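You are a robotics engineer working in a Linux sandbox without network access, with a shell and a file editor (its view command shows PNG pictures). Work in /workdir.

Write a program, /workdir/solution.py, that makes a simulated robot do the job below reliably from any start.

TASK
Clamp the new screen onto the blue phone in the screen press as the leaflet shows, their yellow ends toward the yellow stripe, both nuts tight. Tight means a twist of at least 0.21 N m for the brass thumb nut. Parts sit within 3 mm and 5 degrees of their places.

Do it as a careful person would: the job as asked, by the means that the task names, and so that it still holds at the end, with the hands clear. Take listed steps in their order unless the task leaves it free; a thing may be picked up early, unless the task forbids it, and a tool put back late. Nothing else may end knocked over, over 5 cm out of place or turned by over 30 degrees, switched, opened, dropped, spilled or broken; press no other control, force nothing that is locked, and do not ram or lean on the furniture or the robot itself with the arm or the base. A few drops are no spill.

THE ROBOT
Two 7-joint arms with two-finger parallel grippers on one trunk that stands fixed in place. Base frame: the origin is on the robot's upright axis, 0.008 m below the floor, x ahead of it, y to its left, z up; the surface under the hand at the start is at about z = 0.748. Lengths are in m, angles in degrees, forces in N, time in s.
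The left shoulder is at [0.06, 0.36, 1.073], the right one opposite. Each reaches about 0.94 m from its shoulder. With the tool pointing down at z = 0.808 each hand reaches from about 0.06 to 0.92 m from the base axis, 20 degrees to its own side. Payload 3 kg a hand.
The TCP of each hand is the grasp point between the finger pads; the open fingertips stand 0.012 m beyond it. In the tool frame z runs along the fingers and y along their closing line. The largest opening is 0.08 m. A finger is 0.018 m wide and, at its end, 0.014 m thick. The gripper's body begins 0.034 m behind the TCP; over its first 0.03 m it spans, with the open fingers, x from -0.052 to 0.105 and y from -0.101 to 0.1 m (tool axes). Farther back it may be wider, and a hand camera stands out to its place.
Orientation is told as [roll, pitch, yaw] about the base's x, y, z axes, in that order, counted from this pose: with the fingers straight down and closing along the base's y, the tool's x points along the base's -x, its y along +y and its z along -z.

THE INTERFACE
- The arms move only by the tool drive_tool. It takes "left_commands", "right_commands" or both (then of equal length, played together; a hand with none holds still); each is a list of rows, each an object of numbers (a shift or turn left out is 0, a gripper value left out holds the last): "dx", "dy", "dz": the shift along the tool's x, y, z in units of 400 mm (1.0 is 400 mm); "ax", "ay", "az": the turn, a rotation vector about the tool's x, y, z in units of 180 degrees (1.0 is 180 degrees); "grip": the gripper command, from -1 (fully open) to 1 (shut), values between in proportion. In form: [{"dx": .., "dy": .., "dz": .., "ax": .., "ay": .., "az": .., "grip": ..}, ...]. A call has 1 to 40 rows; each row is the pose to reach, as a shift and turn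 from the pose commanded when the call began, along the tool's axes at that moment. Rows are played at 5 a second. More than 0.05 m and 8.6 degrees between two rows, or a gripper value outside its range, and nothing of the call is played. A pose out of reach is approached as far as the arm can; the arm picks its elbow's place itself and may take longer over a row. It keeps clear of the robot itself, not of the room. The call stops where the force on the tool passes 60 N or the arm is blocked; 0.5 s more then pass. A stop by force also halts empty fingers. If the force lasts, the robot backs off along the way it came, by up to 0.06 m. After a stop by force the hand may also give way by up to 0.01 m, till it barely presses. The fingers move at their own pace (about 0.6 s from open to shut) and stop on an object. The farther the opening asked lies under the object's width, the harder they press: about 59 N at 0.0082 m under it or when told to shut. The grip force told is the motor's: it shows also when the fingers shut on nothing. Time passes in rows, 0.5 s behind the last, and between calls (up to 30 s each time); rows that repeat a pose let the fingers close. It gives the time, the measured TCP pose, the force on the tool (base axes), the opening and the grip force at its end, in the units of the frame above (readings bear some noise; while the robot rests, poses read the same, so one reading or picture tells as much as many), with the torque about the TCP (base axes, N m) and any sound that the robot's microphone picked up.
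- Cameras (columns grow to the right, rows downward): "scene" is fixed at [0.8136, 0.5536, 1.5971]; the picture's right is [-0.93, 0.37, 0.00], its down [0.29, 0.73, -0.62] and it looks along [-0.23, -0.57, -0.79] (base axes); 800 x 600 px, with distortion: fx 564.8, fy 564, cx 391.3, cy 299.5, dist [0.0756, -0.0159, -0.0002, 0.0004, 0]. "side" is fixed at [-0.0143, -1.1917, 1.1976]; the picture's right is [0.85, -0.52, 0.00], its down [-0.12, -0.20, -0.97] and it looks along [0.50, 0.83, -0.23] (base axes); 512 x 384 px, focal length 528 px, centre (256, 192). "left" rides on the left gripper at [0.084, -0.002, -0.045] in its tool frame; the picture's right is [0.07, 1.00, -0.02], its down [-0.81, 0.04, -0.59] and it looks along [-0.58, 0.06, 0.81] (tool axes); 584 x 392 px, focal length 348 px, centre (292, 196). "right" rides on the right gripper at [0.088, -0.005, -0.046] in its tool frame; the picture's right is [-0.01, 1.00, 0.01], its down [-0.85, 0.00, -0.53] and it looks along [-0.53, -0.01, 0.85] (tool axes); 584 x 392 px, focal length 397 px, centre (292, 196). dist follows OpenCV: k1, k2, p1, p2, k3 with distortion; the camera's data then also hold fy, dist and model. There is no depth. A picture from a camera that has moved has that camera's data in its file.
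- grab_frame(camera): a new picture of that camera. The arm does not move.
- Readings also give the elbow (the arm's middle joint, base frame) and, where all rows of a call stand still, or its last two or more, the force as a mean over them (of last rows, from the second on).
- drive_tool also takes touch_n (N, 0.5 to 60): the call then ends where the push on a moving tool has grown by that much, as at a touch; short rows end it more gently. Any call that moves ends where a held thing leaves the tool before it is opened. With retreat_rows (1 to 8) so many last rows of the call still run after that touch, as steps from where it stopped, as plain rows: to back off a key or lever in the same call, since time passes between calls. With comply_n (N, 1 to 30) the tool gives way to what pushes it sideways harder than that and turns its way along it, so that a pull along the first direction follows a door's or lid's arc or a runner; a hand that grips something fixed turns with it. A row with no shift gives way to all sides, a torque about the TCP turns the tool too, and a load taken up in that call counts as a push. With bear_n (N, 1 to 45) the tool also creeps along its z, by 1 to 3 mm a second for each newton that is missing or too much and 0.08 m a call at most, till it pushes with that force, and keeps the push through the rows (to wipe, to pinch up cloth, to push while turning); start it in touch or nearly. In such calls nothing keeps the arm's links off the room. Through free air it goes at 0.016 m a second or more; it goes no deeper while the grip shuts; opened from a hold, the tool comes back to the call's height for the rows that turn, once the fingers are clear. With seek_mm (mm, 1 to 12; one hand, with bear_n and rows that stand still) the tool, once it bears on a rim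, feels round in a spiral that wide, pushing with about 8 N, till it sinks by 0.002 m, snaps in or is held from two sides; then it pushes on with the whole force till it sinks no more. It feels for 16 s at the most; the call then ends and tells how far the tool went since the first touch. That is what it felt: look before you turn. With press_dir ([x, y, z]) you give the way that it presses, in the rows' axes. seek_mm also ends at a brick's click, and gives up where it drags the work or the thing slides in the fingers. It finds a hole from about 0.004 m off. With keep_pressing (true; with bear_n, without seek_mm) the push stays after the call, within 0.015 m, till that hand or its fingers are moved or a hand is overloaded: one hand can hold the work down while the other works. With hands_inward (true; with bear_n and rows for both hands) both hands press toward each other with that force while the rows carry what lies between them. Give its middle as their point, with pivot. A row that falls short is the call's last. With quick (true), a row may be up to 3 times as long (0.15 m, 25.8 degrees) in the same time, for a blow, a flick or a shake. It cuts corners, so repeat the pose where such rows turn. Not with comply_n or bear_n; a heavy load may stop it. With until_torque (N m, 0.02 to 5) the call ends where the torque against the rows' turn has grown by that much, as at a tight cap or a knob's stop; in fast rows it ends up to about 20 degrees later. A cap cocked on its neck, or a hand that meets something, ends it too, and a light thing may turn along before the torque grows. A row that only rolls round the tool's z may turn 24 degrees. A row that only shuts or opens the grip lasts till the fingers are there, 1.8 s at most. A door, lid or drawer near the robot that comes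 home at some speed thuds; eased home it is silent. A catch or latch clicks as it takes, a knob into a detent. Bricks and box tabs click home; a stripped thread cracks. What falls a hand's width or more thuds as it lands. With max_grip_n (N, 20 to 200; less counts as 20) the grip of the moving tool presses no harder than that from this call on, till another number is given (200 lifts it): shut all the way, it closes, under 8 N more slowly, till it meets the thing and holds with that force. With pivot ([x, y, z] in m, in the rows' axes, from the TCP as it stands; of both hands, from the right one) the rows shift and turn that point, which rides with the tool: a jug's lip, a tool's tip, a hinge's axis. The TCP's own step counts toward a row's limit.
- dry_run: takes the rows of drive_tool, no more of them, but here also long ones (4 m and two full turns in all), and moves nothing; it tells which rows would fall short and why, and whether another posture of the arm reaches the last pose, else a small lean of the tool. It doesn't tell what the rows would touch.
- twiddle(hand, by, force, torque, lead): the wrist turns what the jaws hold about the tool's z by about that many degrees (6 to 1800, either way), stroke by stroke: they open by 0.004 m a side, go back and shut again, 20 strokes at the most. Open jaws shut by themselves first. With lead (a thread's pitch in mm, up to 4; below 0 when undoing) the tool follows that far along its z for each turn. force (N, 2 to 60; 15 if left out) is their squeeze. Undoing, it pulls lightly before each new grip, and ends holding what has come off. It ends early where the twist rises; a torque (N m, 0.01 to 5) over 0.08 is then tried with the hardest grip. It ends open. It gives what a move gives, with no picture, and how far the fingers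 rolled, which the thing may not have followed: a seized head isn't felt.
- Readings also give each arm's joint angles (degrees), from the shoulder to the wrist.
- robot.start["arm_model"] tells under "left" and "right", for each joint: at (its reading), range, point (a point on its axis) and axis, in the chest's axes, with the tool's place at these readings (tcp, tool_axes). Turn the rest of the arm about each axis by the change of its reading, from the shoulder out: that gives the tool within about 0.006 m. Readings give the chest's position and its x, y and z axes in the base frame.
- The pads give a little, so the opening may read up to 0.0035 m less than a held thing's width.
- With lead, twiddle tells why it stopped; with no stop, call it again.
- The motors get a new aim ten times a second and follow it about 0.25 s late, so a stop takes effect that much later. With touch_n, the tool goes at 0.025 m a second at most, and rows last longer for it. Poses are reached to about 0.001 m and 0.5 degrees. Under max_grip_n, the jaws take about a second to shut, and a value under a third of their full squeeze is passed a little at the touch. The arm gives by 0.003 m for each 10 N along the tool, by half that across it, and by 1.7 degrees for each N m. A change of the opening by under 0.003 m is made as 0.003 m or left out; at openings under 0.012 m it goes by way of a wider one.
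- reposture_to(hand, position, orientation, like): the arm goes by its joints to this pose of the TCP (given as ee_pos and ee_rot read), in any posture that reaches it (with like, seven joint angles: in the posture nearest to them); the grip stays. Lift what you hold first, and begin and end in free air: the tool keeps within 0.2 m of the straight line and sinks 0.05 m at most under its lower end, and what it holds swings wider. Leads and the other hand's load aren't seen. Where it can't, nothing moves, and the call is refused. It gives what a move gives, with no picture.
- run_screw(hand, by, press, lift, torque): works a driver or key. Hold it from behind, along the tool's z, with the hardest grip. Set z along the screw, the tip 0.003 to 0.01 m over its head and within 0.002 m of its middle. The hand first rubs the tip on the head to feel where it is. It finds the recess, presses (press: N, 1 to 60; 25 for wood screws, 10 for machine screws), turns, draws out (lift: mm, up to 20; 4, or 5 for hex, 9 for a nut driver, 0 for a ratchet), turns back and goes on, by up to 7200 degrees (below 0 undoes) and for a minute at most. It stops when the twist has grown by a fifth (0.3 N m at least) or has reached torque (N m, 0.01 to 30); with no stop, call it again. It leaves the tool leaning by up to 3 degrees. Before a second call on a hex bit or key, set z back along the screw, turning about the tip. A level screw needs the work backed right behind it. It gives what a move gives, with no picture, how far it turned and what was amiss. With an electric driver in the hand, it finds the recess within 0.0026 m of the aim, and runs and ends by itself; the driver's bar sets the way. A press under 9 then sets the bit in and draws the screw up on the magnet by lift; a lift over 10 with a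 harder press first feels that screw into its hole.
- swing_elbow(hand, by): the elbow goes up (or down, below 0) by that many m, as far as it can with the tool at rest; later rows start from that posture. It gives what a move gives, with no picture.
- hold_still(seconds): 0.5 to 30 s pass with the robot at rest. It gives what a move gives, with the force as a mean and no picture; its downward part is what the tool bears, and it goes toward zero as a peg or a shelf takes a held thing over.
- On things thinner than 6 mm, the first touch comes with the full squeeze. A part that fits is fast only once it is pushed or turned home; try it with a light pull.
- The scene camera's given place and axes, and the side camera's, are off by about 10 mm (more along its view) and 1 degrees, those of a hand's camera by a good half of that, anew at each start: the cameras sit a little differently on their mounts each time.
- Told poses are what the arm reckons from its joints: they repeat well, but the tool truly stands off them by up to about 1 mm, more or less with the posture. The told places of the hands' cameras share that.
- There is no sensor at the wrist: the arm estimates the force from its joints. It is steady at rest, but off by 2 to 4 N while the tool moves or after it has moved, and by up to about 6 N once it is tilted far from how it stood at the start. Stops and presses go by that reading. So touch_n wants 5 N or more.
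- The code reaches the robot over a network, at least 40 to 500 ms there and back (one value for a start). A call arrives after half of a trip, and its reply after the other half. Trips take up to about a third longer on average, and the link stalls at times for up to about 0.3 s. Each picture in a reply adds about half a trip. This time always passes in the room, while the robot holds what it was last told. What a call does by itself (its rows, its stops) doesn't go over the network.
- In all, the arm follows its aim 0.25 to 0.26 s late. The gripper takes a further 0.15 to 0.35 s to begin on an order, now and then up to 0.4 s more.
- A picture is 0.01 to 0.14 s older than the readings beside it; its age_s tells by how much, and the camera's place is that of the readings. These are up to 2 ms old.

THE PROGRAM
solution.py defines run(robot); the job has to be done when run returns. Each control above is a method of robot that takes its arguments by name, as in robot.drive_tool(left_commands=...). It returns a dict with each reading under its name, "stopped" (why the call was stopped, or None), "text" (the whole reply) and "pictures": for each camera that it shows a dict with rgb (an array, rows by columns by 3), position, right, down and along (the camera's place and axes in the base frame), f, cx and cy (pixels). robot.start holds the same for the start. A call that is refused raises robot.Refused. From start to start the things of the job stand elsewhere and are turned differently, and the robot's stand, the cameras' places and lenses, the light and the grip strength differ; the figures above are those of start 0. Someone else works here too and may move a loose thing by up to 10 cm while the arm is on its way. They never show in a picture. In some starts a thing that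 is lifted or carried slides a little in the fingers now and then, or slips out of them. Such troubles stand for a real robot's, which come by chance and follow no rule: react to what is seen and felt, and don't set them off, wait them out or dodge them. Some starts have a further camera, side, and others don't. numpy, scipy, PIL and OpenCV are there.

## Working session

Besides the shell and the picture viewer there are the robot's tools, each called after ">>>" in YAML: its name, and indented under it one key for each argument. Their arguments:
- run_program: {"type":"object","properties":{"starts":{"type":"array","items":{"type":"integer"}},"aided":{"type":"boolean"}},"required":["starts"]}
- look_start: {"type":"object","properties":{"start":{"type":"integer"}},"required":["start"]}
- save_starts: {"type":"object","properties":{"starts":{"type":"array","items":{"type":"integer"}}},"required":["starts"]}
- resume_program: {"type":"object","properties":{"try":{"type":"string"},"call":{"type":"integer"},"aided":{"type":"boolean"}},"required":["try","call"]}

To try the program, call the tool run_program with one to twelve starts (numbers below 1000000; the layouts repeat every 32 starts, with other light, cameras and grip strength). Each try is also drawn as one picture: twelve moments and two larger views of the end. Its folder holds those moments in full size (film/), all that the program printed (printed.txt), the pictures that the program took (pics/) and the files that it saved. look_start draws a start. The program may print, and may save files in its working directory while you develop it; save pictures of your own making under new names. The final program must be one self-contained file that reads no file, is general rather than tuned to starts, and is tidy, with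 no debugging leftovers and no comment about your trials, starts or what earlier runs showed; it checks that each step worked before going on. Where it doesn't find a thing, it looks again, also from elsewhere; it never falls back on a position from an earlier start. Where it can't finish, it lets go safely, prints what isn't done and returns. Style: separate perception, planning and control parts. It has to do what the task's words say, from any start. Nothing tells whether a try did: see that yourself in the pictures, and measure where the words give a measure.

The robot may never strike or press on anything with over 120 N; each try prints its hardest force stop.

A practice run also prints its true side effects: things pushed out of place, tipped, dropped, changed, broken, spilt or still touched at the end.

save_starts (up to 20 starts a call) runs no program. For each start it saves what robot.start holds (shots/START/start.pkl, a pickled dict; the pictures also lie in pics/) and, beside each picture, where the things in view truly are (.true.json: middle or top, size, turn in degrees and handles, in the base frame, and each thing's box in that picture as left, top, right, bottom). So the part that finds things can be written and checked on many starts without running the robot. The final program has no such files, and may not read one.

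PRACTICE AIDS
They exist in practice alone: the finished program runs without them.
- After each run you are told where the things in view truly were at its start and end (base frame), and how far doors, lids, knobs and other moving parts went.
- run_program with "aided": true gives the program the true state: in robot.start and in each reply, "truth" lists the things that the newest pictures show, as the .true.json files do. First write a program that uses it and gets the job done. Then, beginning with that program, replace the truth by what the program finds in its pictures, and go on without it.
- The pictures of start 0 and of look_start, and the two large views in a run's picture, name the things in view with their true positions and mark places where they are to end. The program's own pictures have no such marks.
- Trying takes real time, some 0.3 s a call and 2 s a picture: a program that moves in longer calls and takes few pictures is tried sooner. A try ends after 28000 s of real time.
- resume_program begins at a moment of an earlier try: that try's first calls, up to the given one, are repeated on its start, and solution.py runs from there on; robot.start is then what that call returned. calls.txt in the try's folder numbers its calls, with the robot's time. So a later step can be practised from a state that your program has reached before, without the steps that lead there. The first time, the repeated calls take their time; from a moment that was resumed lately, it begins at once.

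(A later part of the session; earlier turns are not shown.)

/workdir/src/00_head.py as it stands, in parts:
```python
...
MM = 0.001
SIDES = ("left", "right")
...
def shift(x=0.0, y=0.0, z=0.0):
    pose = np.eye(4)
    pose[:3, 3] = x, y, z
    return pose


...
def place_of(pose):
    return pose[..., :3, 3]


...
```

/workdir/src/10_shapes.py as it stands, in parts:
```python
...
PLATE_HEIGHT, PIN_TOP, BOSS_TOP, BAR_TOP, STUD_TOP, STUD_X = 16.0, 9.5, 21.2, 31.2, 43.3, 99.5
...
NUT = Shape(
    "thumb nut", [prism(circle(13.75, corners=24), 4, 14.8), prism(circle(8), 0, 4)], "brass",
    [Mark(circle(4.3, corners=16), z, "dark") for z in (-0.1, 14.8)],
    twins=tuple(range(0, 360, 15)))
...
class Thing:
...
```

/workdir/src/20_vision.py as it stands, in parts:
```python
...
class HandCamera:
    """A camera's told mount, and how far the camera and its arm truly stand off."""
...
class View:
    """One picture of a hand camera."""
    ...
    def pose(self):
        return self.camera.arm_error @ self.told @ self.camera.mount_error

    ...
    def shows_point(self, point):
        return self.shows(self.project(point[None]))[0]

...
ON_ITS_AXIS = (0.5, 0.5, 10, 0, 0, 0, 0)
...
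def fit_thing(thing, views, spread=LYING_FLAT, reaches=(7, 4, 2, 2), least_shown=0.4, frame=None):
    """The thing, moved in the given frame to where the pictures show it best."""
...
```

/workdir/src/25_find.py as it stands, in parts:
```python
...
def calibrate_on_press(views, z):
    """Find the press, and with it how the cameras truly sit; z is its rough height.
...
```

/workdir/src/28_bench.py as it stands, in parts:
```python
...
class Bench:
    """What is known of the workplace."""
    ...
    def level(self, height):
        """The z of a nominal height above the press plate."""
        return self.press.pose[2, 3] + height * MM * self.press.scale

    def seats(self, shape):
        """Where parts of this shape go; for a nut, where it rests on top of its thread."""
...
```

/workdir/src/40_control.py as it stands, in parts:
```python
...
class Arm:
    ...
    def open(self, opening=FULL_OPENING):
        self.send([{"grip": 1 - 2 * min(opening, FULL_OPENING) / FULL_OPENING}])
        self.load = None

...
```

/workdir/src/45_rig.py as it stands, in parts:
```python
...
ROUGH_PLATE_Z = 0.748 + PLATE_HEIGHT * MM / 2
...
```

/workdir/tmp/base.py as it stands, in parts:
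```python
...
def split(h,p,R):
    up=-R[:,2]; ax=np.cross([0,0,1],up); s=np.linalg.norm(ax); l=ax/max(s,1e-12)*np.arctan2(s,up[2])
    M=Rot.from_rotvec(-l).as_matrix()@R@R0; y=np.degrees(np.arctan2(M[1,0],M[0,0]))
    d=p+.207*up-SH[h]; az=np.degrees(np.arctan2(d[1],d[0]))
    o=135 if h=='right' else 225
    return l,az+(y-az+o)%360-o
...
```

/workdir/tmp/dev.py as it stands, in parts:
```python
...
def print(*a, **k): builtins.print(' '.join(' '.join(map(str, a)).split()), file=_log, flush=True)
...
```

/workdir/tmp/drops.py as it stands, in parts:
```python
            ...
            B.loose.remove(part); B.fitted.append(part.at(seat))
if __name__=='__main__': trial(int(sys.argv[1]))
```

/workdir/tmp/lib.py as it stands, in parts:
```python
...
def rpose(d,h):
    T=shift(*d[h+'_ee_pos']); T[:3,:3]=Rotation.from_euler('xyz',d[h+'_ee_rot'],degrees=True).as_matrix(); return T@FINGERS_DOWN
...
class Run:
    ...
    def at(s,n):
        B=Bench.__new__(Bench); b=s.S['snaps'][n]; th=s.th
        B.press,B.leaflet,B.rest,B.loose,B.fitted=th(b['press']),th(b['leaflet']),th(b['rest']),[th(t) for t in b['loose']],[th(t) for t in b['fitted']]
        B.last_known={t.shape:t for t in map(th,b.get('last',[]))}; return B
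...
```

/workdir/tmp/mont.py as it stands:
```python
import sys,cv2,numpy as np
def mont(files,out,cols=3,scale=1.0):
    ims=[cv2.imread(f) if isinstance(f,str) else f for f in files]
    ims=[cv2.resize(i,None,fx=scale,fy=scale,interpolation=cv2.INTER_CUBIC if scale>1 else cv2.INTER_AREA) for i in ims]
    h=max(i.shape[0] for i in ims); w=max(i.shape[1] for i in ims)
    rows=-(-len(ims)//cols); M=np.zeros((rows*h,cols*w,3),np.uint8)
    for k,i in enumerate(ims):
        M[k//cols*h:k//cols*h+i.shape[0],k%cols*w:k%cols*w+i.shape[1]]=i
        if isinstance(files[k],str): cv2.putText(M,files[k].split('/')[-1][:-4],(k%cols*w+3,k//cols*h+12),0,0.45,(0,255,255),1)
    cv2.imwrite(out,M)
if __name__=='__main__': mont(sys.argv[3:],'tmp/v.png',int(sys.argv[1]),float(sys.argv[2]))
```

View /workdir/tmp/v.png

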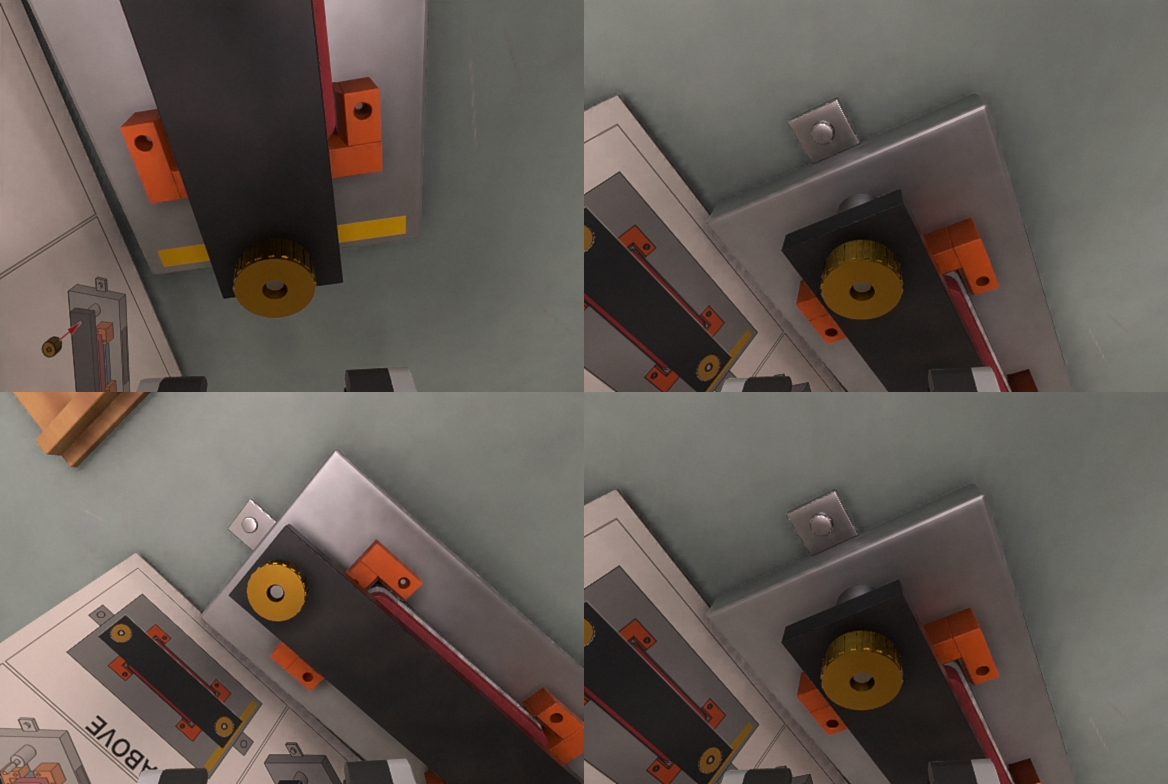

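```bash
cd /workdir && cat tmp/lib.py; cat src/20_vision.py
```

```text
import glob,sys,pickle,json,time,types
sys.path.insert(0,'/workdir/tmp')
from mont import mont
for _f in sorted(glob.glob('/workdir/src/[0-8]*.py')): exec(compile(open(_f).read(),_f,'exec'))
np.set_printoptions(precision=3,suppress=True,linewidth=200)
def rpose(d,h):
    T=shift(*d[h+'_ee_pos']); T[:3,:3]=Rotation.from_euler('xyz',d[h+'_ee_rot'],degrees=True).as_matrix(); return T@FINGERS_DOWN
def draw(view,things,k=1):
    im=cv2.resize(view.rgb[...,::-1],None,fx=k,fy=k,interpolation=cv2.INTER_CUBIC)
    for t in things:
        tc=inv(view.pose)@t.model
        for ch,P,n in expected_edges(view,t.shape,tc):
            u=view.pixels(carry(tc,P)); sh=view.shows(u); o,f=search_edges(view,ch,u.clip(-100,900),n,2)
            for p,s,g in zip(u,sh,f&(abs(o)<1.2)):
                if abs(p).max()<2000: cv2.circle(im,tuple(int(round(a)) for a in (p+.5)*k-.5),0 if k<2 else 1,(255,0,0) if not s else (0,255,0) if g else (0,0,255),-1)
    return im

from ortho import truth
NAMES={'corner stop':STOP,'brass thumb nut':NUT,'red press pad':PAD,'new white screen':SCREEN,'screenless blue phone':PHONE,'black pressure bar':BAR,'cleaning alcohol bottle':BOTTLE_CAP,'cotton bud pot':POT_LID}
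def true_things(T):
    sc=[t for t in T if 'bar' in t['name']][0]['size'][0]/.2326
    out=[]
    for t in T:
        sh=NAMES.get(t['name'])
        if sh: out.append(Thing(sh,shift(*t['centre'][:2],t['foot_top_z'][0])@turn(z=t['yaw']+180*(sh in (PHONE,SCREEN))),1 if sh in (BOTTLE_CAP,POT_LID) else sc))
    return out,sc,[t for t in T if 'bar' in t['name']][0]['foot_top_z'][0]
def shot(s):
    st=pickle.load(open(f'/workdir/shots/{s}/start.pkl','rb'))
    return st,[View(st['pictures'][h],HandCamera(st['pictures'][h],rpose(st,h)),.08) for h in SIDES],*true_things(truth(s))
def crop(view,things,r=60,k=2):
    c=view.project(things[0].middle[None])[0]; im=cv2.copyMakeBorder(draw(view,things,k),*[400*k]*4,0); c=((c.clip(-200,700)+400)*k).astype(int)
    return im[c[1]-r*k:c[1]+r*k,c[0]-r*k:c[0]+r*k]

class Run:
    def __init__(s,r):
        s.dir=glob.glob(f'/workdir/runs/{r}')[0]; S=s.S=pickle.load(open(s.dir+'/state.pkl','rb')); s.cams={}
        for h in SIDES: s.cams[h]=HandCamera.__new__(HandCamera); vars(s.cams[h]).update(S['cams'][h])
        sh={x.name:x for x in (*KIT,*TALL_THINGS,PRESS,LEAFLET)}; th=lambda t:t and Thing(sh.get(t[0]) or rest_shape(*t[3]/MM),t[1],t[2])
        B=s.B=Bench.__new__(Bench); b=S['bench']
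        B.press,B.leaflet,B.rest,B.loose,B.fitted=th(b['press']),th(b['leaflet']),th(b['rest']),[th(t) for t in b['loose']],[th(t) for t in b['fitted']]
        B.last_known={}; s.th=th
        s.hands=[(Reach(h,S['start']),s.cams[h].mount) for h in SIDES]
    def at(s,n):
        B=Bench.__new__(Bench); b=s.S['snaps'][n]; th=s.th
        B.press,B.leaflet,B.rest,B.loose,B.fitted=th(b['press']),th(b['leaflet']),th(b['rest']),[th(t) for t in b['loose']],[th(t) for t in b['fitted']]
        B.last_known={t.shape:t for t in map(th,b.get('last',[]))}; return B
    def frames(s,a=0,b=1e9): return [k for k,name,d in s.S['log'] if name=='grab_frame' and a<k<=b]
    def truth(s,n): return [d for k,name,d in s.S['log'] if k==n][0].get('truth',[])
    def readings(s,n): return ([s.S['start']]+[d for k,name,d in s.S['log'] if k<=n and 'left_ee_pos' in d])[-1]
    def view(s,n):
        fs=sorted((f for f in glob.glob(f'{s.dir}/pics/*.png') if '/000_' not in f),key=lambda f:int(f.split('/')[-1].split('_')[0])); g=[k for k,name,d in s.S['log'] if name=='grab_frame']; f=fs[g.index(n)]; h='left' if 'left' in f else 'right'; assert len(fs)==len(g),(len(fs),len(g))
        p=json.load(open(f[:-3]+'json')); p['rgb']=cv2.imread(f)[...,::-1].copy(); d=s.readings(n)
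        v=View(p,s.cams[h],d[h+'_opening']); v.tool=s.cams[h].arm_error@rpose(d,h); return v
# =============================================================================
# Perception: cameras and the fitting of shapes to pictures
# =============================================================================

def finger_solids(opening):
    """Tips and shanks of both fingers, as convex pieces in the tool frame."""
    tip = [(x, y, z) for x in (-9, 9) for y in (0, 14) for z in (-7, 12)]
    shank = [(x, y, z) for x in (-10.5, 10.5)
             for y, z in ((5, -7), (14, 5), (26, -18), (26, -34), (12, -34))]
    return [(np.array(piece) * MM + (0, opening / 2, 0)) * (1, side, 1)
            for piece in (tip, shank) for side in (-1, 1)]


def told_camera_pose(picture):
    axes = np.column_stack([picture["right"], picture["down"], picture["along"]])
    pose = shift(*picture["position"])
    pose[:3, :3] = Rotation.from_matrix(axes).as_matrix()
    return pose


class HandCamera:
    """A camera's told mount, and how far the camera and its arm truly stand off."""

    def __init__(self, picture, tool):
        self.told_mount = inv(tool) @ told_camera_pose(picture)
        self.mount_error = np.eye(4)
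        self.arm_error = np.eye(4)

    @property
    def mount(self):
        return self.told_mount @ self.mount_error


def ridges(grey):
    return cv2.morphologyEx(grey, cv2.MORPH_BLACKHAT, np.ones((5, 5), np.uint8))


def without_print(grey):
    return cv2.morphologyEx(cv2.blur(grey, (3, 3)), cv2.MORPH_CLOSE, np.ones((7, 7), np.uint8))


CHANNELS = {
    "red": lambda r, g, b: 150 * (r - g) / (r + g + 30),
    "brass": lambda r, g, b: 120 * (r - b) / (r + b + 30),
    "blue": lambda r, g, b: 150 * (b - g) / (b + g + 30),
    "yellow": lambda r, g, b: 0.25 * (r + g) - 0.5 * b,
    "white": lambda r, g, b: 0.5 * (r + b),
    "light": lambda r, g, b: 0.5 * (r + g),
    "dark": lambda r, g, b: -np.maximum(r, g),
    "line": lambda r, g, b: ridges((r + g + b) / 3),
    "paper": lambda r, g, b: without_print(2 * r - g),
}


class View:
    """One picture of a hand camera."""

    def __init__(self, picture, camera, opening):
        self.rgb = np.asarray(picture["rgb"], np.uint8)
        self.camera, self.opening = camera, opening
        self.told = told_camera_pose(picture)
        self.focal = np.array([picture["f"], picture.get("fy", picture["f"])])
        self.centre = np.array([picture["cx"], picture["cy"]]) - 0.5
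        self.channels = {}

    @property
    def pose(self):
        return self.camera.arm_error @ self.told @ self.camera.mount_error

    def channel(self, name):
        if name not in self.channels:
            self.channels[name] = CHANNELS[name](*cv2.split(self.rgb.astype(np.float32)))
        return self.channels[name]

    def pixels(self, points):
        """Where points in the camera's own frame show."""
        return points[..., :2] / np.maximum(points[..., 2:], 0.005) * self.focal + self.centre

    def project(self, points):
        return self.pixels(carry(inv(self.pose), points))

    def cast(self, pixels, z):
        """Where the rays through these pixels meet the level z."""
        pose = self.pose
        rays = np.c_[(pixels - self.centre) / self.focal, np.ones(len(pixels))] @ pose[:3, :3].T
        return place_of(pose) + rays * (z - pose[2, 3]) / np.minimum(rays[:, 2:], -0.01)

    def shows(self, pixels):
        """Which pixels lie in the picture and beside the hand's own fingers."""
        height, width = self.rgb.shape[:2]
        shown = ((pixels > 3) & (pixels < (width - 4, height - 4))).all(axis=1)
        to_camera = inv(self.camera.mount)
        for solid in finger_solids(self.opening):
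            shown &= ~covered(pixels, self.pixels(carry(to_camera, solid)), 6)
        return shown

    def shows_point(self, point):
        return self.shows(self.project(point[None]))[0]

    def outlines(self, thing):
        """The pixel outline of each convex piece of a thing."""
        images = [self.project(carry(thing.model, solid)) for solid in thing.shape.solids]
        return [cv2.convexHull(image.astype(np.float32))[:, 0] for image in images]


def hull_of(pixels):
    """Indices of the convex hull's corners, and the outward normal of each side."""
    order = cv2.convexHull(pixels.astype(np.float32), returnPoints=False)[:, 0]
    sides = unit(pixels[np.roll(order, -1)] - pixels[order])
    return order, np.c_[sides[:, 1], -sides[:, 0]]


def covered(pixels, corners, margin=0.0):
    """Which pixels lie within a margin of the convex hull of these corners."""
    order, normals = hull_of(corners)
    return (pixels @ normals.T - dot(corners[order], normals) <= margin).all(axis=1)


def silhouette(view, shape, to_camera, spacing=4.0):
    """Model points along the shape's outline in a view, with outward pixel normals."""
    images = [view.pixels(carry(to_camera, solid)) for solid in shape.solids]
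    all_points, all_normals = [], []
    for solid, image in zip(shape.solids, images):
        order, normals = hull_of(image)
        following = np.roll(order, -1)
        lengths = norm(image[following] - image[order], axis=1)
        ends = np.cumsum(lengths)
        count = int(np.clip(ends[-1] / spacing, 36, 120))
        steps = (np.arange(count) + 0.5) * ends[-1] / count
        side = np.searchsorted(ends, steps)
        share = ((ends[side] - steps) / np.maximum(lengths[side], 1e-9))[:, None]
        points = solid[order[side]] * share + solid[following[side]] * (1 - share)
        outside = view.pixels(carry(to_camera, points)) + 2 * normals[side]
        free = np.ones(count, bool)
        for other in images:
            if other is not image:
                free &= ~covered(outside, other)
        all_points.append(points[free])
        all_normals.append(normals[side][free])
    return np.vstack(all_points), np.vstack(all_normals)


def expected_edges(view, shape, to_camera):
    """Yield (channel, model points, outward pixel normals) for the edges in view."""
    if shape.channel:
        yield (shape.channel, *silhouette(view, shape, to_camera))
    for mark in shape.marks:
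        points = carry(to_camera, mark.points)
        if mark.facing * dot(unit(points.mean(axis=0)), unit(to_camera[:3, 2])) < -0.25:
            ahead = carry(to_camera, mark.points + 0.1 * MM * mark.tangents)
            along = unit(view.pixels(ahead) - view.pixels(points))
            yield mark.channel, mark.points, np.c_[-along[:, 1], along[:, 0]]


def search_edges(view, channel, pixels, normals, reach):
    """How far along each normal the best edge lies, and whether there is one."""
    steps = np.arange(-reach - 2.5, reach + 2.6, 0.5)
    lines = (pixels[:, None] + normals[:, None] * steps[:, None]).astype(np.float32)
    profiles = cv2.remap(view.channel(channel), lines[..., 0], lines[..., 1],
                         cv2.INTER_LINEAR, borderMode=cv2.BORDER_REPLICATE)
    if channel == "line":
        strength = -8 * gaussian_filter1d(profiles, 1.7, axis=1, order=2)
    else:
        strength = -2 * gaussian_filter1d(profiles, 1.5, axis=1, order=1)
    before, here, after = strength[:, 3:-5], strength[:, 4:-4], strength[:, 5:-3]
    steps = steps[4:-4]
    peaks = (here > before) & (here >= after) & (here > 2.5)
    best = (peaks * here / (1 + (steps / reach) ** 2)).argmax(axis=1)
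    chosen = np.arange(len(best)), best
    bend = np.minimum(before[chosen] - 2 * here[chosen] + after[chosen], -1e-6)
    fraction = np.clip(0.25 * (before[chosen] - after[chosen]) / bend, -0.5, 0.5)
    return steps[best] + fraction, peaks[chosen]


class EdgeMatch:
    """The edges that a picture has near those expected of a shape."""

    def __init__(self, view, shape, to_camera, reach):
        self.view = view
        self.expected = self.shown = 0
        rows = [np.zeros((0, 7))]
        for channel, points, normals in expected_edges(view, shape, to_camera):
            pixels = view.pixels(carry(to_camera, points))
            shown = view.shows(pixels)
            self.expected += len(shown)
            self.shown += shown.sum()
            if shown.any():
                points, pixels, normals = points[shown], pixels[shown], normals[shown]
                offsets, found = search_edges(view, channel, pixels, normals, reach)
                rows.append(np.c_[points, pixels + normals * offsets[:, None], normals][found])
        self.points, self.edges, self.normals = np.split(np.vstack(rows), [3, 5], axis=1)

    def misses(self, to_camera):
        return dot(self.view.pixels(carry(to_camera, self.points)) - self.edges, self.normals)

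    def hits(self, to_camera, tolerance=1.2):
        return (abs(self.misses(to_camera)) < tolerance).sum()


def fit_edges(shape, views, placements, spread, reaches, start=None):
    """Find the parameters at which a shape's edges lie on those of the pictures.

    placements(parameters) gives the map from the shape to each view's camera.
    The parameters are expected within their spread of zero. Each reach (in
    pixels) is one round of edge search and robust Gauss-Newton steps. Returns
    the parameters and, per view, the counts of edge points hit, shown and in all.
    """
    spread = np.asarray(spread, float)
    values = np.zeros(len(spread)) if start is None else np.array(start, float)

    def misses(matches, values):
        return np.concatenate([m.misses(p) for m, p in zip(matches, placements(values))])

    for reach in reaches:
        matches = [EdgeMatch(v, shape, p, reach) for v, p in zip(views, placements(values))]
        miss = misses(matches, values)
        slopes = np.column_stack([(misses(matches, values + 1e-3 * nudge) - miss) / 1e-3
                                  for nudge in np.diag(spread)])
        step = np.zeros(len(spread))
        for width in np.array([1, 0.5, 0.25, 0.25]) * reach:
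            weighted = slopes.T / (1 + ((miss + slopes @ step) / width) ** 2)
            step = -np.linalg.solve(weighted @ slopes + np.eye(len(spread)),
                                    weighted @ miss + values / spread)
        values = values + step * spread
    counts = [(m.hits(p), m.shown, m.expected) for m, p in zip(matches, placements(values))]
    return values, np.array(counts, float)


# How far a fit may move a thing: x, y, z (mm), turns about x, y, z, and relative size.
LYING_FLAT = (15, 15, 0.5, 0, 0, 20, 0)
AT_ANY_HEIGHT = (15, 15, 10, 0, 0, 20, 0)
NEARLY_LEVEL = (15, 15, 10, 0.4, 0.4, 20, 0)
ANY_WAY = (15, 15, 15, 20, 20, 20, 0)
ON_ITS_AXIS = (0.5, 0.5, 10, 0, 0, 0, 0)
IN_THE_JAWS = (4, 0.5, 4, 0, 6, 1, 0)
SAGGING = (0, 0.5, 6, 0, 6, 1, 0)
OF_ANY_SIZE = (60, 60, 0, 0, 0, 6, 0.05)


def fit_thing(thing, views, spread=LYING_FLAT, reaches=(7, 4, 2, 2), least_shown=0.4, frame=None):
    """The thing, moved in the given frame to where the pictures show it best."""
    to_cameras = np.array([inv(view.pose) for view in views])
    frame = shift(*place_of(thing.pose)) if frame is None else frame
    is_round = thing.shape is NUT and abs(dot(frame[:3, 2], thing.pose[:3, 2])) > 0.95
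    free = [i for i in np.flatnonzero(spread) if not (i == 5 and is_round)]

    def moved(values):
        change = np.bincount(free, values, 7)
        return Thing(thing.shape, frame @ motion(change) @ inv(frame) @ thing.pose,
                     thing.scale * (1 + change[6]))

    values, counts = fit_edges(thing.shape, views, lambda values: to_cameras @ moved(values).model,
                               np.take(spread, free), reaches)
    hits, shown, expected = counts.T
    fit = moved(values)
    fit.support = hits.sum() / max(shown.sum(), least_shown * expected.max(), 1)
    return fit
```

```bash
cd /workdir && cat src/00_head.py src/10_shapes.py; cat tmp/dev.py
```

```text
"""Clamp the new screen onto the phone in the screen press.

The leaflet's order: four corner stops onto their pins, then phone, screen and
pad between the stops, the bar over the studs, and two thumb nuts, done up.

The file has six parts: geometry, the shapes of the things, perception,
planning, control, and the job itself. A pose is a 4 x 4 matrix in the base
frame; lengths are in metres and angles in degrees unless marked otherwise.
"""
import copy
import itertools
from contextlib import suppress
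from dataclasses import dataclass, field, replace

import cv2
import numpy as np
from numpy.lib.stride_tricks import sliding_window_view
from numpy.linalg import inv, norm
from scipy.ndimage import gaussian_filter1d
from scipy.optimize import least_squares, linear_sum_assignment
from scipy.spatial.transform import Rotation

MM = 0.001
SIDES = ("left", "right")


class Setback(Exception):
    """A step did not work; it may be tried again after a new look."""


class Unfinished(Exception):
    """The job can't be taken any further."""


# =============================================================================
# Geometry
# =============================================================================

UP = np.array([0.0, 0.0, 1.0])
FINGERS_DOWN = np.diag([-1.0, 1.0, -1.0, 1.0])


def shift(x=0.0, y=0.0, z=0.0):
    pose = np.eye(4)
    pose[:3, 3] = x, y, z
    return pose


def turn(x=0.0, y=0.0, z=0.0):
    """The turn with this rotation vector."""
    pose = np.eye(4)
    pose[:3, :3] = cv2.Rodrigues(np.radians([float(x), float(y), float(z)]))[0]
    return pose


def scaling(factor):
    return np.diag([factor, factor, factor, 1.0])


def motion(six):
    """A shift in millimetres and a turn in degrees, as one pose."""
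    pose = turn(*six[3:6])
    pose[:3, 3] = np.multiply(six[:3], MM)
    return pose


def carry(pose, points):
    """Points carried by one pose, or by each pose of a stack."""
    return points @ np.swapaxes(pose[..., :3, :3], -1, -2) + pose[..., None, :3, 3]


def place_of(pose):
    return pose[..., :3, 3]


def yaw_of(pose):
    return np.degrees(np.arctan2(pose[1, 0], pose[0, 0]))


def tilt_of(pose):
    return np.degrees(np.arccos(np.clip(pose[..., 2, 2], -1, 1)))


def distance(one, other):
    return norm(place_of(one) - place_of(other), axis=-1)


def angle_between(one, other):
    trace = (one[..., :3, :3] * other[..., :3, :3]).sum(axis=(-1, -2))
    return np.degrees(np.arccos(np.clip((trace - 1) / 2, -1, 1)))


def wrap(angle, middle=0.0):
    return middle + (angle - middle + 180) % 360 - 180


def unit(vectors):
    return vectors / np.maximum(norm(vectors, axis=-1, keepdims=True), 1e-12)


def dot(one, other):
    return (one * other).sum(axis=-1)


def blend(one, other, share):
    """The pose that lies this share of the shortest way from one to the other."""
    step = Rotation.from_matrix(one[:3, :3].T @ other[:3, :3]).as_rotvec(degrees=True)
    pose = one @ turn(*(step * share))
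    pose[:3, 3] = place_of(one) + share * (place_of(other) - place_of(one))
    return pose


def lean_and_yaw(tool):
    """Split a tool's orientation into a lean from upright (about x, y) and a yaw."""
    axis = np.cross(UP, -tool[:3, 2])
    lean = unit(axis)[:2] * np.degrees(np.arctan2(norm(axis), -tool[2, 2]))
    return lean, yaw_of(turn(*-lean) @ tool @ FINGERS_DOWN)


def tool_pose(place, lean=(0.0, 0.0), yaw=0.0):
    return shift(*place) @ turn(*lean) @ turn(z=yaw) @ FINGERS_DOWN


# =============================================================================
# Shapes of the things, in millimetres at nominal size
#
# The kit's true size is measured on the press. A part's frame lies in the
# middle of its underside; yellow ends point along +x.
# =============================================================================

def rectangle(x0, x1, y0, y1):
    return np.array([(x0, y0), (x1, y0), (x1, y1), (x0, y1)], float)


def circle(radius, x=0.0, y=0.0, corners=20):
    angles = np.linspace(0, 2 * np.pi, corners, endpoint=False)
    return np.c_[x + radius * np.cos(angles), y + radius * np.sin(angles)]


def rounded(half_length, half_width, radius):
    return np.vstack([circle(radius, i * (half_length - radius), j * (half_width - radius), 12)
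                      for i in (-1, 1) for j in (-1, 1)])


def at_height(outline, z):
    return np.c_[outline, np.full(len(outline), float(z))] * MM


def prism(outline, bottom, top):
    return np.vstack([at_height(outline, bottom), at_height(outline, top)])


class Mark:
    """A figure on a top face or, below zero, on the underside, given anticlockwise from above.

    The figure stands out from its ground in the named colour channel.
    """

    def __init__(self, outline, z, channel, spacing=3.0, corner_gap=0.0):
        corners = at_height(outline, z)
        points, tangents = [], []
        for start, end in zip(corners, np.roll(corners, -1, axis=0)):
            tangent = unit(end - start)
            length = norm(end - start) / MM - 2 * corner_gap
            count = max(1, round(length / spacing))
            steps = corner_gap + (np.arange(count) + 0.5) * length / count
            points += [start + tangent * step * MM for step in steps]
            tangents += [tangent] * count
        self.channel, self.facing = channel, -1 if z < 0 else 1
        self.points, self.tangents = np.array(points), self.facing * np.array(tangents)


@dataclass(eq=False)
class Shape:
    name: str
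    solids: list                                # convex pieces, as their corners
    channel: str = None                         # the one that shows the silhouette
    marks: list = field(default_factory=list)
    twins: tuple = (0,)                         # turns about z that change nothing

    def __post_init__(self):
        self.corners = np.vstack(self.solids)
        self.size = np.ptp(self.corners, axis=0)
        self.middle = (self.corners.min(axis=0) + self.corners.max(axis=0)) / 2


PLATE_HEIGHT, PIN_TOP, BOSS_TOP, BAR_TOP, STUD_TOP, STUD_X = 16.0, 9.5, 21.2, 31.2, 43.3, 99.5
REST_HEIGHT, RIB_WIDTH = 18.3, 10.0
STOP_SEAT_X, STOP_SEAT_Y = 61.46, 28.3
PIN_PLACES = [(i * x, j * y) for x, y in ((70.96, 19.68), (52.85, 37.8))
              for i in (-1, 1) for j in (-1, 1)]
ARROW_X, STRIPE_X = 47.6, 115.5

PRESS = Shape(
    "screen press",
    [prism(rectangle(-124.5, 124.5, -64, 64), -PLATE_HEIGHT, 0),
     prism(rectangle(-143, 143, -12, 12), -PLATE_HEIGHT, -8)]
    + [prism(circle(2.5, x, y), 0, PIN_TOP) for x, y in PIN_PLACES]
    + [prism(circle(radius, x), 0, top) for x in (-STUD_X, STUD_X)
       for radius, top in ((11, BOSS_TOP), (4, STUD_TOP))],
    marks=[Mark(rectangle(110.55, 120.5, -57.5, 57.5), 0, "yellow", corner_gap=1),
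           Mark([(42.65, -10.3), (57.55, 0), (42.65, 10.3)], 0, "yellow", 1.5, 2),
           Mark(rectangle(-62.1, 62.1, -28.9, 28.9), 0, "line", corner_gap=9)])

STOP_ARM = np.array([(x, y, z) for x in (-15.55, 15.55) for y, z in
                     ((15.55, 0), (15.55, 15.8), (3.5, 15.8), (1.3, 12), (1.3, 0))]) * MM
STOP = Shape(
    "corner stop", [STOP_ARM, STOP_ARM[:, [1, 0, 2]]], "red",
    [Mark(circle(3, x, y, 10), z, "dark")
     for x, y in ((-8.55, 9.5), (9.5, -8.55)) for z in (-0.1, 15.8)])
STOP_JOINT = np.linspace((3.5, 5), (3.5, 14), 12)   # a fine line across one arm, on both faces

PHONE = Shape(
    "phone", [prism(rounded(62, 29, 8), 0, 8)], None,
    [Mark(rectangle(47.1, 56.4, -21.8, 21.8), 8.2, "yellow", corner_gap=1),
     Mark(rectangle(-56.9, 56.9, -23.55, 23.55), 8.2, "light", 4, 6),
     Mark(rectangle(-38.5, 24.1, -20.5, 6.6), 8.2, "dark", 4, 2)])

SCREEN = Shape(
    "screen", [prism(rounded(62, 29, 8), 0, 3)], "white",
    [Mark(rectangle(54.5, 60.3, -16.2, 16.2), 3.2, "yellow", 2, 1),
     Mark(rectangle(-44.6, 44.6, -24.2, 24.2), 3.2, "dark", 3, 2)])

PAD = Shape("press pad", [prism(rounded(61, 28, 8), 0, 10)], "red", twins=(0, 180))

BAR = Shape(
    "pressure bar", [prism(rectangle(-116.3, 116.3, -24, 24), 0, 10)], "dark",
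    [Mark(circle(5, x, 0, 10), 10, "dark") for x in (-STUD_X, STUD_X)], twins=(0, 180))

NUT = Shape(
    "thumb nut", [prism(circle(13.75, corners=24), 4, 14.8), prism(circle(8), 0, 4)], "brass",
    [Mark(circle(4.3, corners=16), z, "dark") for z in (-0.1, 14.8)],
    twins=tuple(range(0, 360, 15)))

BOTTLE_CAP = Shape("bottle", [prism(circle(23.5, corners=28), 118, 142)], "blue")
POT_LID = Shape("cotton bud pot", [prism(circle(36.7, corners=28), 84, 95)], "brass")
TALL_RADIUS = 37 * MM

WALL = Shape("wall", [prism(rectangle(-900, 900, -400, -200), 0, 600)])

LEAFLET = Shape(
    "leaflet",
    [np.array([(x, y, z) for x in (-210, 210) for y, z in ((0, 1), (-188, 265))]) * MM], "paper")

TALL_THINGS = (BOTTLE_CAP, POT_LID)
KIT = {STOP: 4, PHONE: 1, SCREEN: 1, PAD: 1, BAR: 1, NUT: 2}


def rest_shape(width, length, height):
    """The ribbed rest of phone and screen, whose measures vary on their own."""
    ribs = [prism(rectangle(x - RIB_WIDTH / 2, x + RIB_WIDTH / 2, -length / 2, length / 2), 0, height)
            for x in (-0.38 * width, 0.38 * width)]
    board = prism(rectangle(-width / 2, width / 2, -length / 2, length / 2), 0, 4)
    return Shape("parts rest", [board, *ribs], "red")


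@dataclass(eq=False)
class Thing:
    shape: Shape
    pose: np.ndarray
    scale: float = 1.0
    support: float = 1.0        # the share of its edges that the pictures confirm

    @property
    def model(self):
        """The map from the shape's coordinates to the base frame."""
        return self.pose @ scaling(self.scale)

    @property
    def middle(self):
        return carry(self.model, self.shape.middle)[0]

    @property
    def size(self):
        return self.shape.size * self.scale

    def at(self, pose):
        return Thing(self.shape, pose, self.scale)




import pickle, traceback, builtins, time, os
np.set_printoptions(precision=2, suppress=True, linewidth=200)
_run = run
_log = open('log.txt', 'w'); _t0 = time.time()
def print(*a, **k): builtins.print(' '.join(' '.join(map(str, a)).split()), file=_log, flush=True)
def L(*a): print(f'[{SPY.n} t{SPY.t:.0f}]', *a)
NAMES={'corner stop':STOP,'brass thumb nut':NUT,'red press pad':PAD,'new white screen':SCREEN,'screenless blue phone':PHONE,'black pressure bar':BAR,'cleaning alcohol bottle':BOTTLE_CAP,'cotton bud pot':POT_LID}
class Spy:
    def __init__(s, r): s.r, s.start, s.n, s.truth, s.t, s.log = r, r.start, 0, [], 0, []
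    def __getattr__(s, name):
        def call(**k):
            out = getattr(s.r, name)(**k); s.n += 1; s.t = out.get('t', s.t)
            if name == 'grab_frame': s.truth = out.get('truth') or []
            s.log.append((s.n, name, {a: b for a, b in out.items() if a != 'pictures'}))
            if out.get('stopped') and 'torque grew' not in out['stopped']: L('stop:', out['stopped'][8:90])
            if name == 'reposture_to' and abs(np.array(out[k['hand'] + '_joint angles'])[[0,2,4]]).max() > 25: L('reposture', k['hand'], out[k['hand'] + '_joint angles'])
            if 'seek_mm' in k: L('seek', [l[:200] for l in out['text'].splitlines() if not l.startswith(('left_', 'right_', 'chest', 't:'))])
            for line in out['text'].splitlines():
                if 'sound' in line.lower() or 'heard' in line.lower(): L('!', line[:100])
            return out
        return call
def six(p): return np.r_[place_of(p) / MM, Rotation.from_matrix(p[:3, :3]).as_rotvec(degrees=True)].round(1)
def dif(a, b): return np.r_[(a.middle - b.middle) / MM, Rotation.from_matrix(a.pose[:3, :3] @ b.pose[:3, :3].T).as_rotvec(degrees=True)].round(1)
def vs_truth(t):
    c = [x for x in SPY.truth if NAMES.get(x['name']) is t.shape or ('rest' in x['name'] and 'rest' in t.shape.name)]
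    if not c: return ''
    x = min(c, key=lambda x: norm(x['centre'] - t.middle))
    return f"T {((x['centre'] - t.middle) / MM).round(1)} yaw {wrap(4*(x['yaw'] - yaw_of(t.pose)))/4:.0f} tilt {x.get('tilt')}"
def hook(cls, name, before=None, after=None):
    f = getattr(cls, name)
    def g(s, *a, **k):
        if before: before(s, *a)
        r = f(s, *a, **k)
        if after: after(s, r, *a)
        return r
    setattr(cls, name, g)
_fit = fit_thing
def fit_thing(thing, views, *a, **k):
    r = _fit(thing, views, *a, **k); who = traceback.extract_stack(limit=3); names = [w.name for w in who[:2]]
    for n in ('still_there', 'inspect', 'is_down'):
        if n in names: L(' ', n, len(views), dif(r, thing), f'{r.support:.2f}', vs_truth(r if n == 'still_there' else thing))
    return r
def show_bench(rig, *_):
    B = rig.bench; L('bench', place_of(B.press.pose) / MM, f'{yaw_of(B.press.pose):.1f} s{B.press.scale:.4f} z{B.z/MM:.1f} sup{B.press.support:.2f} leaf', six(inv(B.press.pose) @ B.leaflet.pose), f'{B.leaflet.scale:.2f} {B.leaflet.support:.2f}', [six(x.camera.mount_error) for x in rig.arms.values()], [six(x.camera.arm_error)[:3] for x in rig.arms.values()])
    print('  ', ' '.join(f'{t.shape.name.split()[-1]}:{t.support:.2f}' for t in B.loose + [B.rest] if t))
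def show_move(s):
    m = s.move; L('MOVE', m.kind, m.side, m.part.shape.name, (m.part.middle * 100).round(1), (place_of(m.goal) * 100).round(1), f'w{m.width/MM:.0f} cost {m.cost:.1f} tilt {180-tilt_of(m.taking):.0f} lean {tilt_of(m.leaving@inv(m.taking)@m.part.pose):.0f} drop {((m.leaving@inv(m.taking)@m.part.pose)[2,3]-m.goal[2,3])/MM:.1f}'); snapshot()
def show_stroke(s):
    t = s.stroke.tools; L('MOVE tighten', s.stroke.side, f'arc {angle_between(t[0], t[-1]):.0f} tilt {180-tilt_of(t[0]):.0f} cost {s.stroke.cost:.1f}'); s.turned = 0; snapshot()
def show_wind(s, r, tools, grip, twist):
    d = [d for n, name, d in SPY.log[-5:] if d.get('stopped')]
    a = angle_between(told_tool_pose(d[-1], s.arm.side) if r else tools[-1], tools[0]); s.turned += a
    if r or grip > 100: L('  wind', grip, (r and 'T' or 'F').lower() if twist<.4 else r, f'{a:.0f} total {s.turned/360:.2f}')
hook(Rig, 'get_bearings', after=show_bench)
hook(Rig, 'search', before=lambda s, sh, *a: (L('SEARCH', sh.name), snapshot()), after=lambda s, r, sh, *a: L('  lacking', s.bench.lacking(sh), 'free', len(s.bench.free_seats(sh))))
_bfa = best_fit_anyhow
def best_fit_anyhow(things, views, last):
    t0 = time.process_time(); t = _bfa(things, views, last)
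    L('  anyhow', len(things), len(views), f'{time.process_time()-t0:.0f}s', t and f'{(t.middle*100).round(1)} {t.support:.2f} tilt {tilt_of(t.pose):.0f} ' + vs_truth(t)); return t
hook(Transfer, 'carry_out', before=show_move)
hook(Transfer, 'check_hold', before=lambda s: L('  holds', f'{(s.arm.opening - s.move.width)/MM:.1f}', s.arm.reading('grip_force')))
hook(Transfer, 'see_load', after=lambda s, r, *a: L('  in_hand', dif(r, a[0]), f'{r.support:.2f}', vs_truth(s.arm.load.at(s.arm.pose @ s.arm.load.pose))))
hook(Arm, 'feel_toward', after=lambda s, r, *a: L('  feel', f'{r/MM:.1f}', s.reading('wrist_force')))
hook(Tightening, 'carry_out', before=show_stroke)
hook(Tightening, 'wind', after=show_wind)
hook(Job, '__init__', before=lambda s, r: globals().update(JOB=s))
SNAPS = {}
def bench_state():
    B = JOB.bench; th = lambda t: t and (t.shape.name, t.pose, t.scale, t.shape.size)
    return B and dict(press=th(B.press), leaflet=th(B.leaflet), rest=th(B.rest), loose=[th(t) for t in B.loose], fitted=[th(t) for t in B.fitted], last=[th(t) for t in B.last_known.values()])
def snapshot(): SNAPS[SPY.n] = bench_state()
def save_state():
    st = dict(SPY.start); st['pictures'] = {s: st['pictures'][s] for s in SIDES if s in st['pictures']}
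    pickle.dump(dict(start=st, log=SPY.log, cams={s: vars(a.camera) for s, a in JOB.rig.arms.items()}, bench=bench_state(), snaps=SNAPS), open('state.pkl', 'wb'))
def run(robot):
    global SPY; SPY = Spy(robot); SPY.Refused = robot.Refused
    try: _run(SPY)
    except Exception: traceback.print_exc(file=_log); traceback.print_exc(limit=-2, file=__import__('sys').stdout); _log.flush()
    L('END real', round(time.time() - _t0)); save_state()
_otf = on_true_face
def on_true_face(t, views):
    r = _otf(t, views)
    if r.pose[2,2]*t.pose[2,2]<0: L('  FLIPPED to', f'{tilt_of(r.pose):.0f}', vs_truth(r))
    return r
```

```bash
cd /workdir && cat runs/023_start221/pics/502_left.json; echo; ls runs/023_start221/pics | grep png | head -n 40 | tr '\n' ' '; cat runs/023_start221/pics/000_left.json; head -n 60 runs/023_start221/calls.txt | awk '{printf "%s:%s ", $1, $4}'
```

```text
{"position": [0.7614, -0.0086, 0.8885], "right": [-0.9702, 0.2394, 0.0392], "down": [0.2248, 0.8269, 0.5155], "along": [0.091, 0.5089, -0.856], "f": 377.1, "cx": 292.0, "cy": 196.0, "age_s": 0.083}
000_left.png 000_right.png 000_scene.png 000_side.png 001_left.png 002_right.png 004_left.png 006_right.png 009_left.png 011_left.png 013_left.png 016_left.png 018_left.png 022_right.png 024_right.png 026_right.png 029_right.png 031_right.png 035_left.png 037_left.png 040_left.png 042_left.png 049_right.png 051_right.png 054_right.png 056_right.png 064_left.png 067_left.png 070_left.png 074_left.png 079_left.png 081_left.png 085_left.png 087_left.png 091_left.png 093_left.png 096_left.png 101_left.png 103_left.png 107_left.png {"position": [0.3449, 0.2929, 1.0441], "right": [0.0181, 0.999, 0.0415], "down": [0.8552, -0.0371, 0.517], "along": [0.518, 0.0262, -0.855], "f": 377.1, "cx": 292.0, "cy": 196.0,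 "age_s": 0.096}1:grab_frame 2:grab_frame 3:drive_tool 4:grab_frame 5:drive_tool 6:grab_frame 7:drive_tool 8:grab_frame 9:drive_tool 10:grab_frame 11:drive_tool 12:grab_frame 13:drive_tool 14:grab_frame 15:drive_tool 16:grab_frame 17:drive_tool 18:drive_tool 19:grab_frame 20:drive_tool 21:grab_frame 22:drive_tool 23:grab_frame 24:drive_tool 25:grab_frame 26:drive_tool 27:grab_frame 28:drive_tool 29:drive_tool 30:grab_frame 31:drive_tool 32:grab_frame 33:drive_tool 34:grab_frame 35:drive_tool 36:grab_frame 37:drive_tool 38:drive_tool 39:reposture_to 40:drive_tool 41:grab_frame 42:drive_tool 43:grab_frame 44:drive_tool 45:grab_frame 46:drive_tool 47:grab_frame 48:drive_tool 49:drive_tool 50:drive_tool 51:reposture_to 52:drive_tool 53:grab_frame 54:drive_tool 55:grab_frame 56:drive_tool 57:drive_tool 58:grab_frame 59:drive_tool 60:drive_tool 
```

>>> save_starts:
  starts: [200,202,206,207,209,217,218,221,222,223]

```text
shots/200: start.pkl, pics/000_scene.true.json, pics/000_right.true.json, pics/000_left.true.json, pics/000_side.true.json
shots/202: start.pkl, pics/000_scene.true.json, pics/000_right.true.json, pics/000_left.true.json, pics/000_side.true.json
shots/206: start.pkl, pics/000_scene.true.json, pics/000_right.true.json, pics/000_left.true.json, pics/000_side.true.json
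shots/207: start.pkl, pics/000_scene.true.json, pics/000_right.true.json, pics/000_left.true.json, pics/000_side.true.json
shots/209: start.pkl, pics/000_scene.true.json, pics/000_right.true.json, pics/000_left.true.json, pics/000_side.true.json
shots/217: start.pkl, pics/000_scene.true.json, pics/000_right.true.json, pics/000_left.true.json, pics/000_side.true.json
shots/218: start.pkl, pics/000_scene.true.json, pics/000_right.true.json, pics/000_left.true.json, pics/000_side.true.json
shots/221: start.pkl, pics/000_scene.true.json, pics/000_right.true.json, pics/000_left.true.json, pics/000_side.true.json
shots/222: start.pkl, pics/000_scene.true.json, pics/000_right.true.json, pics/000_left.true.json, pics/000_side.true.json
shots/223: start.pkl, pics/000_scene.true.json, pics/000_right.true.json, pics/000_left.true.json, pics/000_side.true.json
```

```bash
cd /workdir && cat > tmp/replay.py <<'EOF'
exec(open('/workdir/tmp/lib.py').read())
def replay(run):
    d=glob.glob(f'/workdir/runs/{run}')[0]; s=int(d.split('start')[-1])
    st=pickle.load(open(f'/workdir/shots/{s}/start.pkl','rb'))
    cams={h:HandCamera(st['pictures'][h],rpose(st,h)) for h in SIDES}
    fs=sorted((f for f in glob.glob(f'{d}/pics/*.png') if '/000_' not in f),key=lambda f:int(f.split('/')[-1].split('_')[0]))
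    def view(f,op=.08):
        p=json.load(open(f[:-3]+'json')); p['rgb']=cv2.imread(f)[...,::-1].copy()
        return View(p,cams['left' if 'left' in f else 'right'],op)
    views=[view(f) for f in fs[:14]]
    press=calibrate_on_press(views,ROUGH_PLATE_Z)
    views+=[view(f) for f in fs[14:22]]
    press=calibrate_on_press(views,press.pose[2,3])
    B=Bench.__new__(Bench); B.press=press
    return B,fs,view
if __name__=='__main__':
  for run in sys.argv[1:]:
    B,fs,view=replay(run); print(run,place_of(B.press.pose),B.press.scale)
    for f in fs[-7:]:
        v=view(f,.04)
        for seat in B.seats(NUT):
            nut=Thing(NUT,seat,B.press.scale); done=nut.at(shift(z=B.level(BAR_TOP)-seat[2,3])@seat)
            if norm(place_of(v.pose)-done.middle)<.15 and v.shows_point(done.middle):
                r=[fit_thing(n,[v],ON_ITS_AXIS,(14,7,4,2)) for n in (nut,done)]+[fit_thing(done,[v],(2,2,10,0,0,0,0),(14,7,4,2))]
                print(' ',f.split('/')[-1],[(((x.middle-done.middle)/MM).round(1).tolist(),round(x.support,2)) for x in r])
EOF
OMP_NUM_THREADS=1 python3 tmp/replay.py 023_start221 023_start217 023_start200 023_start202 023_start206 023_start207 023_start209 023_start218 023_start222 023_start223 2>&1 | sed 's/np.float64//g'
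```

```text
023_start221 [0.768 0.172 0.751] 0.9638799262145618
  415_left.png [([0.6, 0.6, 1.0], (0.95)), ([0.6, 0.6, 1.0], (0.95)), ([0.6, 1.0, 0.5], (0.94))]
  502_left.png [([0.2, -0.0, 3.7], (0.93)), ([0.2, -0.0, 3.7], (0.94)), ([0.2, -0.0, 3.7], (0.93))]
  535_left.png [([-0.2, -0.2, 3.2], (0.93)), ([-0.2, -0.2, 3.2], (0.93)), ([-0.3, -0.5, 3.5], (0.95))]
023_start217 [ 0.775 -0.013  0.757] 0.9412447309628466
  365_right.png [([-0.0, -0.0, 5.6], (0.03)), ([0.3, -0.0, 2.6], (0.06)), ([1.9, 0.6, 2.2], (0.07))]
  370_right.png [([-0.8, -0.5, 8.5], (0.91)), ([-0.4, 0.2, -0.8], (0.19)), ([-0.7, 0.9, 6.6], (0.54))]
  470_left.png [([-0.3, 0.4, 0.9], (0.95)), ([-0.3, 0.4, 0.8], (0.96)), ([-0.3, 0.8, 0.4], (0.95))]
  534_right.png [([-0.8, 0.5, 2.4], (0.93)), ([-0.8, 0.5, 2.4], (0.93)), ([-1.2, 0.2, 2.0], (0.88))]
  573_right.png [([-0.4, 0.5, 1.1], (0.83)), ([-0.4, 0.5, 1.1], (0.83)), ([-0.5, 0.5, 1.0], (0.84))]
023_start200 [ 0.726 -0.016  0.765] 0.992430946979773
  277_left.png [([0.2, -0.1, 11.7], (0.08)), ([-0.2, -0.1, -2.9], (0.06)), ([-0.9, -0.5, -3.2], (0.08))]
  282_left.png [([-0.2, 0.2, 7.9], (0.91)), ([-0.2, 0.2, 7.9], (0.93)), ([0.1, -3.1, 4.5], (0.27))]
  378_left.png [([0.7, -0.3, 8.9], (0.31)), ([0.8, -0.3, -0.9], (0.89)), ([0.9, -0.4, -0.8], (0.91))]
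  471_right.png [([0.7, -0.6, 1.7], (0.9)), ([0.7, -0.5, 1.6], (0.93)), ([0.7, -1.5, 2.6], (0.89))]
023_start202 [ 0.806 -0.105  0.763] 0.9756961675280511
  395_right.png [([0.4, -0.1, 10.4], (0.04)), ([-0.0, 0.0, 1.3], (0.02)), ([0.2, 0.0, 1.4], (0.02))]
  399_right.png [([0.1, -0.4, 9.7], (0.78)), ([0.3, 0.0, 0.3], (0.19)), ([-0.0, 2.2, -2.1], (0.17))]
  517_right.png [([0.2, 0.0, 8.5], (0.23)), ([0.3, -0.1, -0.3], (0.9)), ([0.3, -0.2, -0.2], (0.9))]
  607_right.png [([-0.2, -0.2, 1.7], (0.84)), ([-0.2, -0.2, 1.7], (0.84)), ([-0.2, -1.1, 2.5], (0.85))]
023_start206 [ 0.74  -0.058  0.752] 1.0494169838393521
  397_left.png [([0.4, 0.5, 10.7], (0.07)), ([-0.3, -0.3, 0.1], (0.05)), ([-1.5, -1.9, -0.6], (0.08))]
  401_left.png [([0.7, 0.0, 9.2], (0.87)), ([0.6, 0.5, -1.1], (0.2)), ([2.9, -3.0, -3.1], (0.19))]
  496_right.png [([0.5, 0.2, 9.9], (0.31)), ([0.7, -0.1, -0.2], (0.96)), ([0.9, -0.4, 0.0], (0.96))]
  594_right.png [([-0.1, -0.8, 1.4], (0.82)), ([-0.2, -0.8, 1.5], (0.82)), ([-0.5, -1.7, 2.4], (0.9))]
023_start207 [0.756 0.027 0.747] 1.0158794520792052
  275_left.png [([0.1, 0.1, 10.8], (0.11)), ([0.2, 0.2, -3.2], (0.06)), ([0.1, 0.4, -3.2], (0.06))]
  280_left.png [([0.0, -0.1, 8.9], (0.88)), ([0.4, 0.4, -2.1], (0.23)), ([2.4, -1.2, -3.5], (0.15))]
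  370_left.png [([-0.5, 0.1, 10.2], (0.29)), ([-0.5, 0.1, 0.0], (0.94)), ([-0.5, 0.1, 0.0], (0.93))]
  459_right.png [([-0.4, -0.8, 1.3], (0.83)), ([-0.4, -0.7, 1.3], (0.81)), ([-0.1, -2.2, 2.8], (0.86))]
023_start209 [0.762 0.08  0.747] 0.9344297185138143
  265_left.png [([-0.1, -0.1, 9.6], (0.06)), ([0.0, 0.0, 1.5], (0.03)), ([-3.9, -2.5, -0.7], (0.04))]
  269_left.png [([0.3, -0.2, 5.6], (0.94)), ([0.3, -0.2, 5.5], (0.94)), ([0.7, -0.7, 5.0], (0.94))]
  358_left.png [([0.2, 0.2, -0.5], (0.9)), ([0.2, 0.2, -0.5], (0.9)), ([0.2, 0.5, -0.7], (0.91))]
  456_right.png [([-0.2, -0.3, 1.2], (0.88)), ([-0.2, -0.3, 1.2], (0.88)), ([-0.2, -2.5, 3.0], (0.94))]
023_start218 [0.71  0.084 0.747] 0.9971262002098706
  377_left.png [([-0.1, 0.4, 8.8], (0.05)), ([0.0, -0.0, -3.1], (0.06)), ([1.2, -3.6, -2.4], (0.07))]
  381_left.png [([0.0, 0.4, 6.7], (0.93)), ([0.0, 0.4, 6.7], (0.93)), ([0.5, 0.5, 7.0], (0.92))]
  464_left.png [([0.7, 0.1, 9.3], (0.29)), ([0.9, -0.2, 0.2], (0.95)), ([0.9, -0.5, 0.4], (0.95))]
  545_left.png [([0.4, -0.2, 9.0], (0.3)), ([0.2, -0.7, 0.2], (0.86)), ([-0.5, -3.0, 2.2], (0.93))]
023_start222 [ 0.787 -0.038  0.763] 1.0678568229968861
  265_left.png [([-0.0, 0.0, 10.1], (0.03)), ([0.4, -0.2, 0.8], (0.05)), ([-0.2, -1.7, 0.3], (0.06))]
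  269_left.png [([0.4, 0.7, 7.4], (0.73)), ([0.4, 0.7, 7.4], (0.71)), ([1.1, 1.5, 8.2], (0.84))]
  349_right.png [([0.6, -0.5, 1.2], (0.82)), ([0.6, -0.5, 1.2], (0.82)), ([0.9, -2.0, 2.6], (0.89))]
  426_left.png [([0.4, -0.1, 10.7], (0.33)), ([0.4, -0.2, 0.0], (0.94)), ([0.4, -0.2, 0.1], (0.94))]
023_start223 [ 0.784 -0.059  0.75 ] 1.0228764350365567
  269_right.png [([0.5, 0.0, 10.1], (0.03)), ([0.0, 0.0, -0.3], (0.03)), ([0.5, 0.1, -0.2], (0.02))]
  273_right.png [([0.9, -0.9, 7.3], (0.65)), ([0.8, -0.8, 7.3], (0.66)), ([0.4, 4.0, 2.8], (0.49))]
  359_left.png [([0.3, 0.2, 10.4], (0.38)), ([0.3, 0.3, -0.1], (0.9)), ([0.3, 0.6, -0.4], (0.91))]
  435_right.png [([1.0, -0.8, 1.4], (0.77)), ([1.0, -0.9, 1.4], (0.77)), ([1.3, -2.8, 2.9], (0.88))]
```

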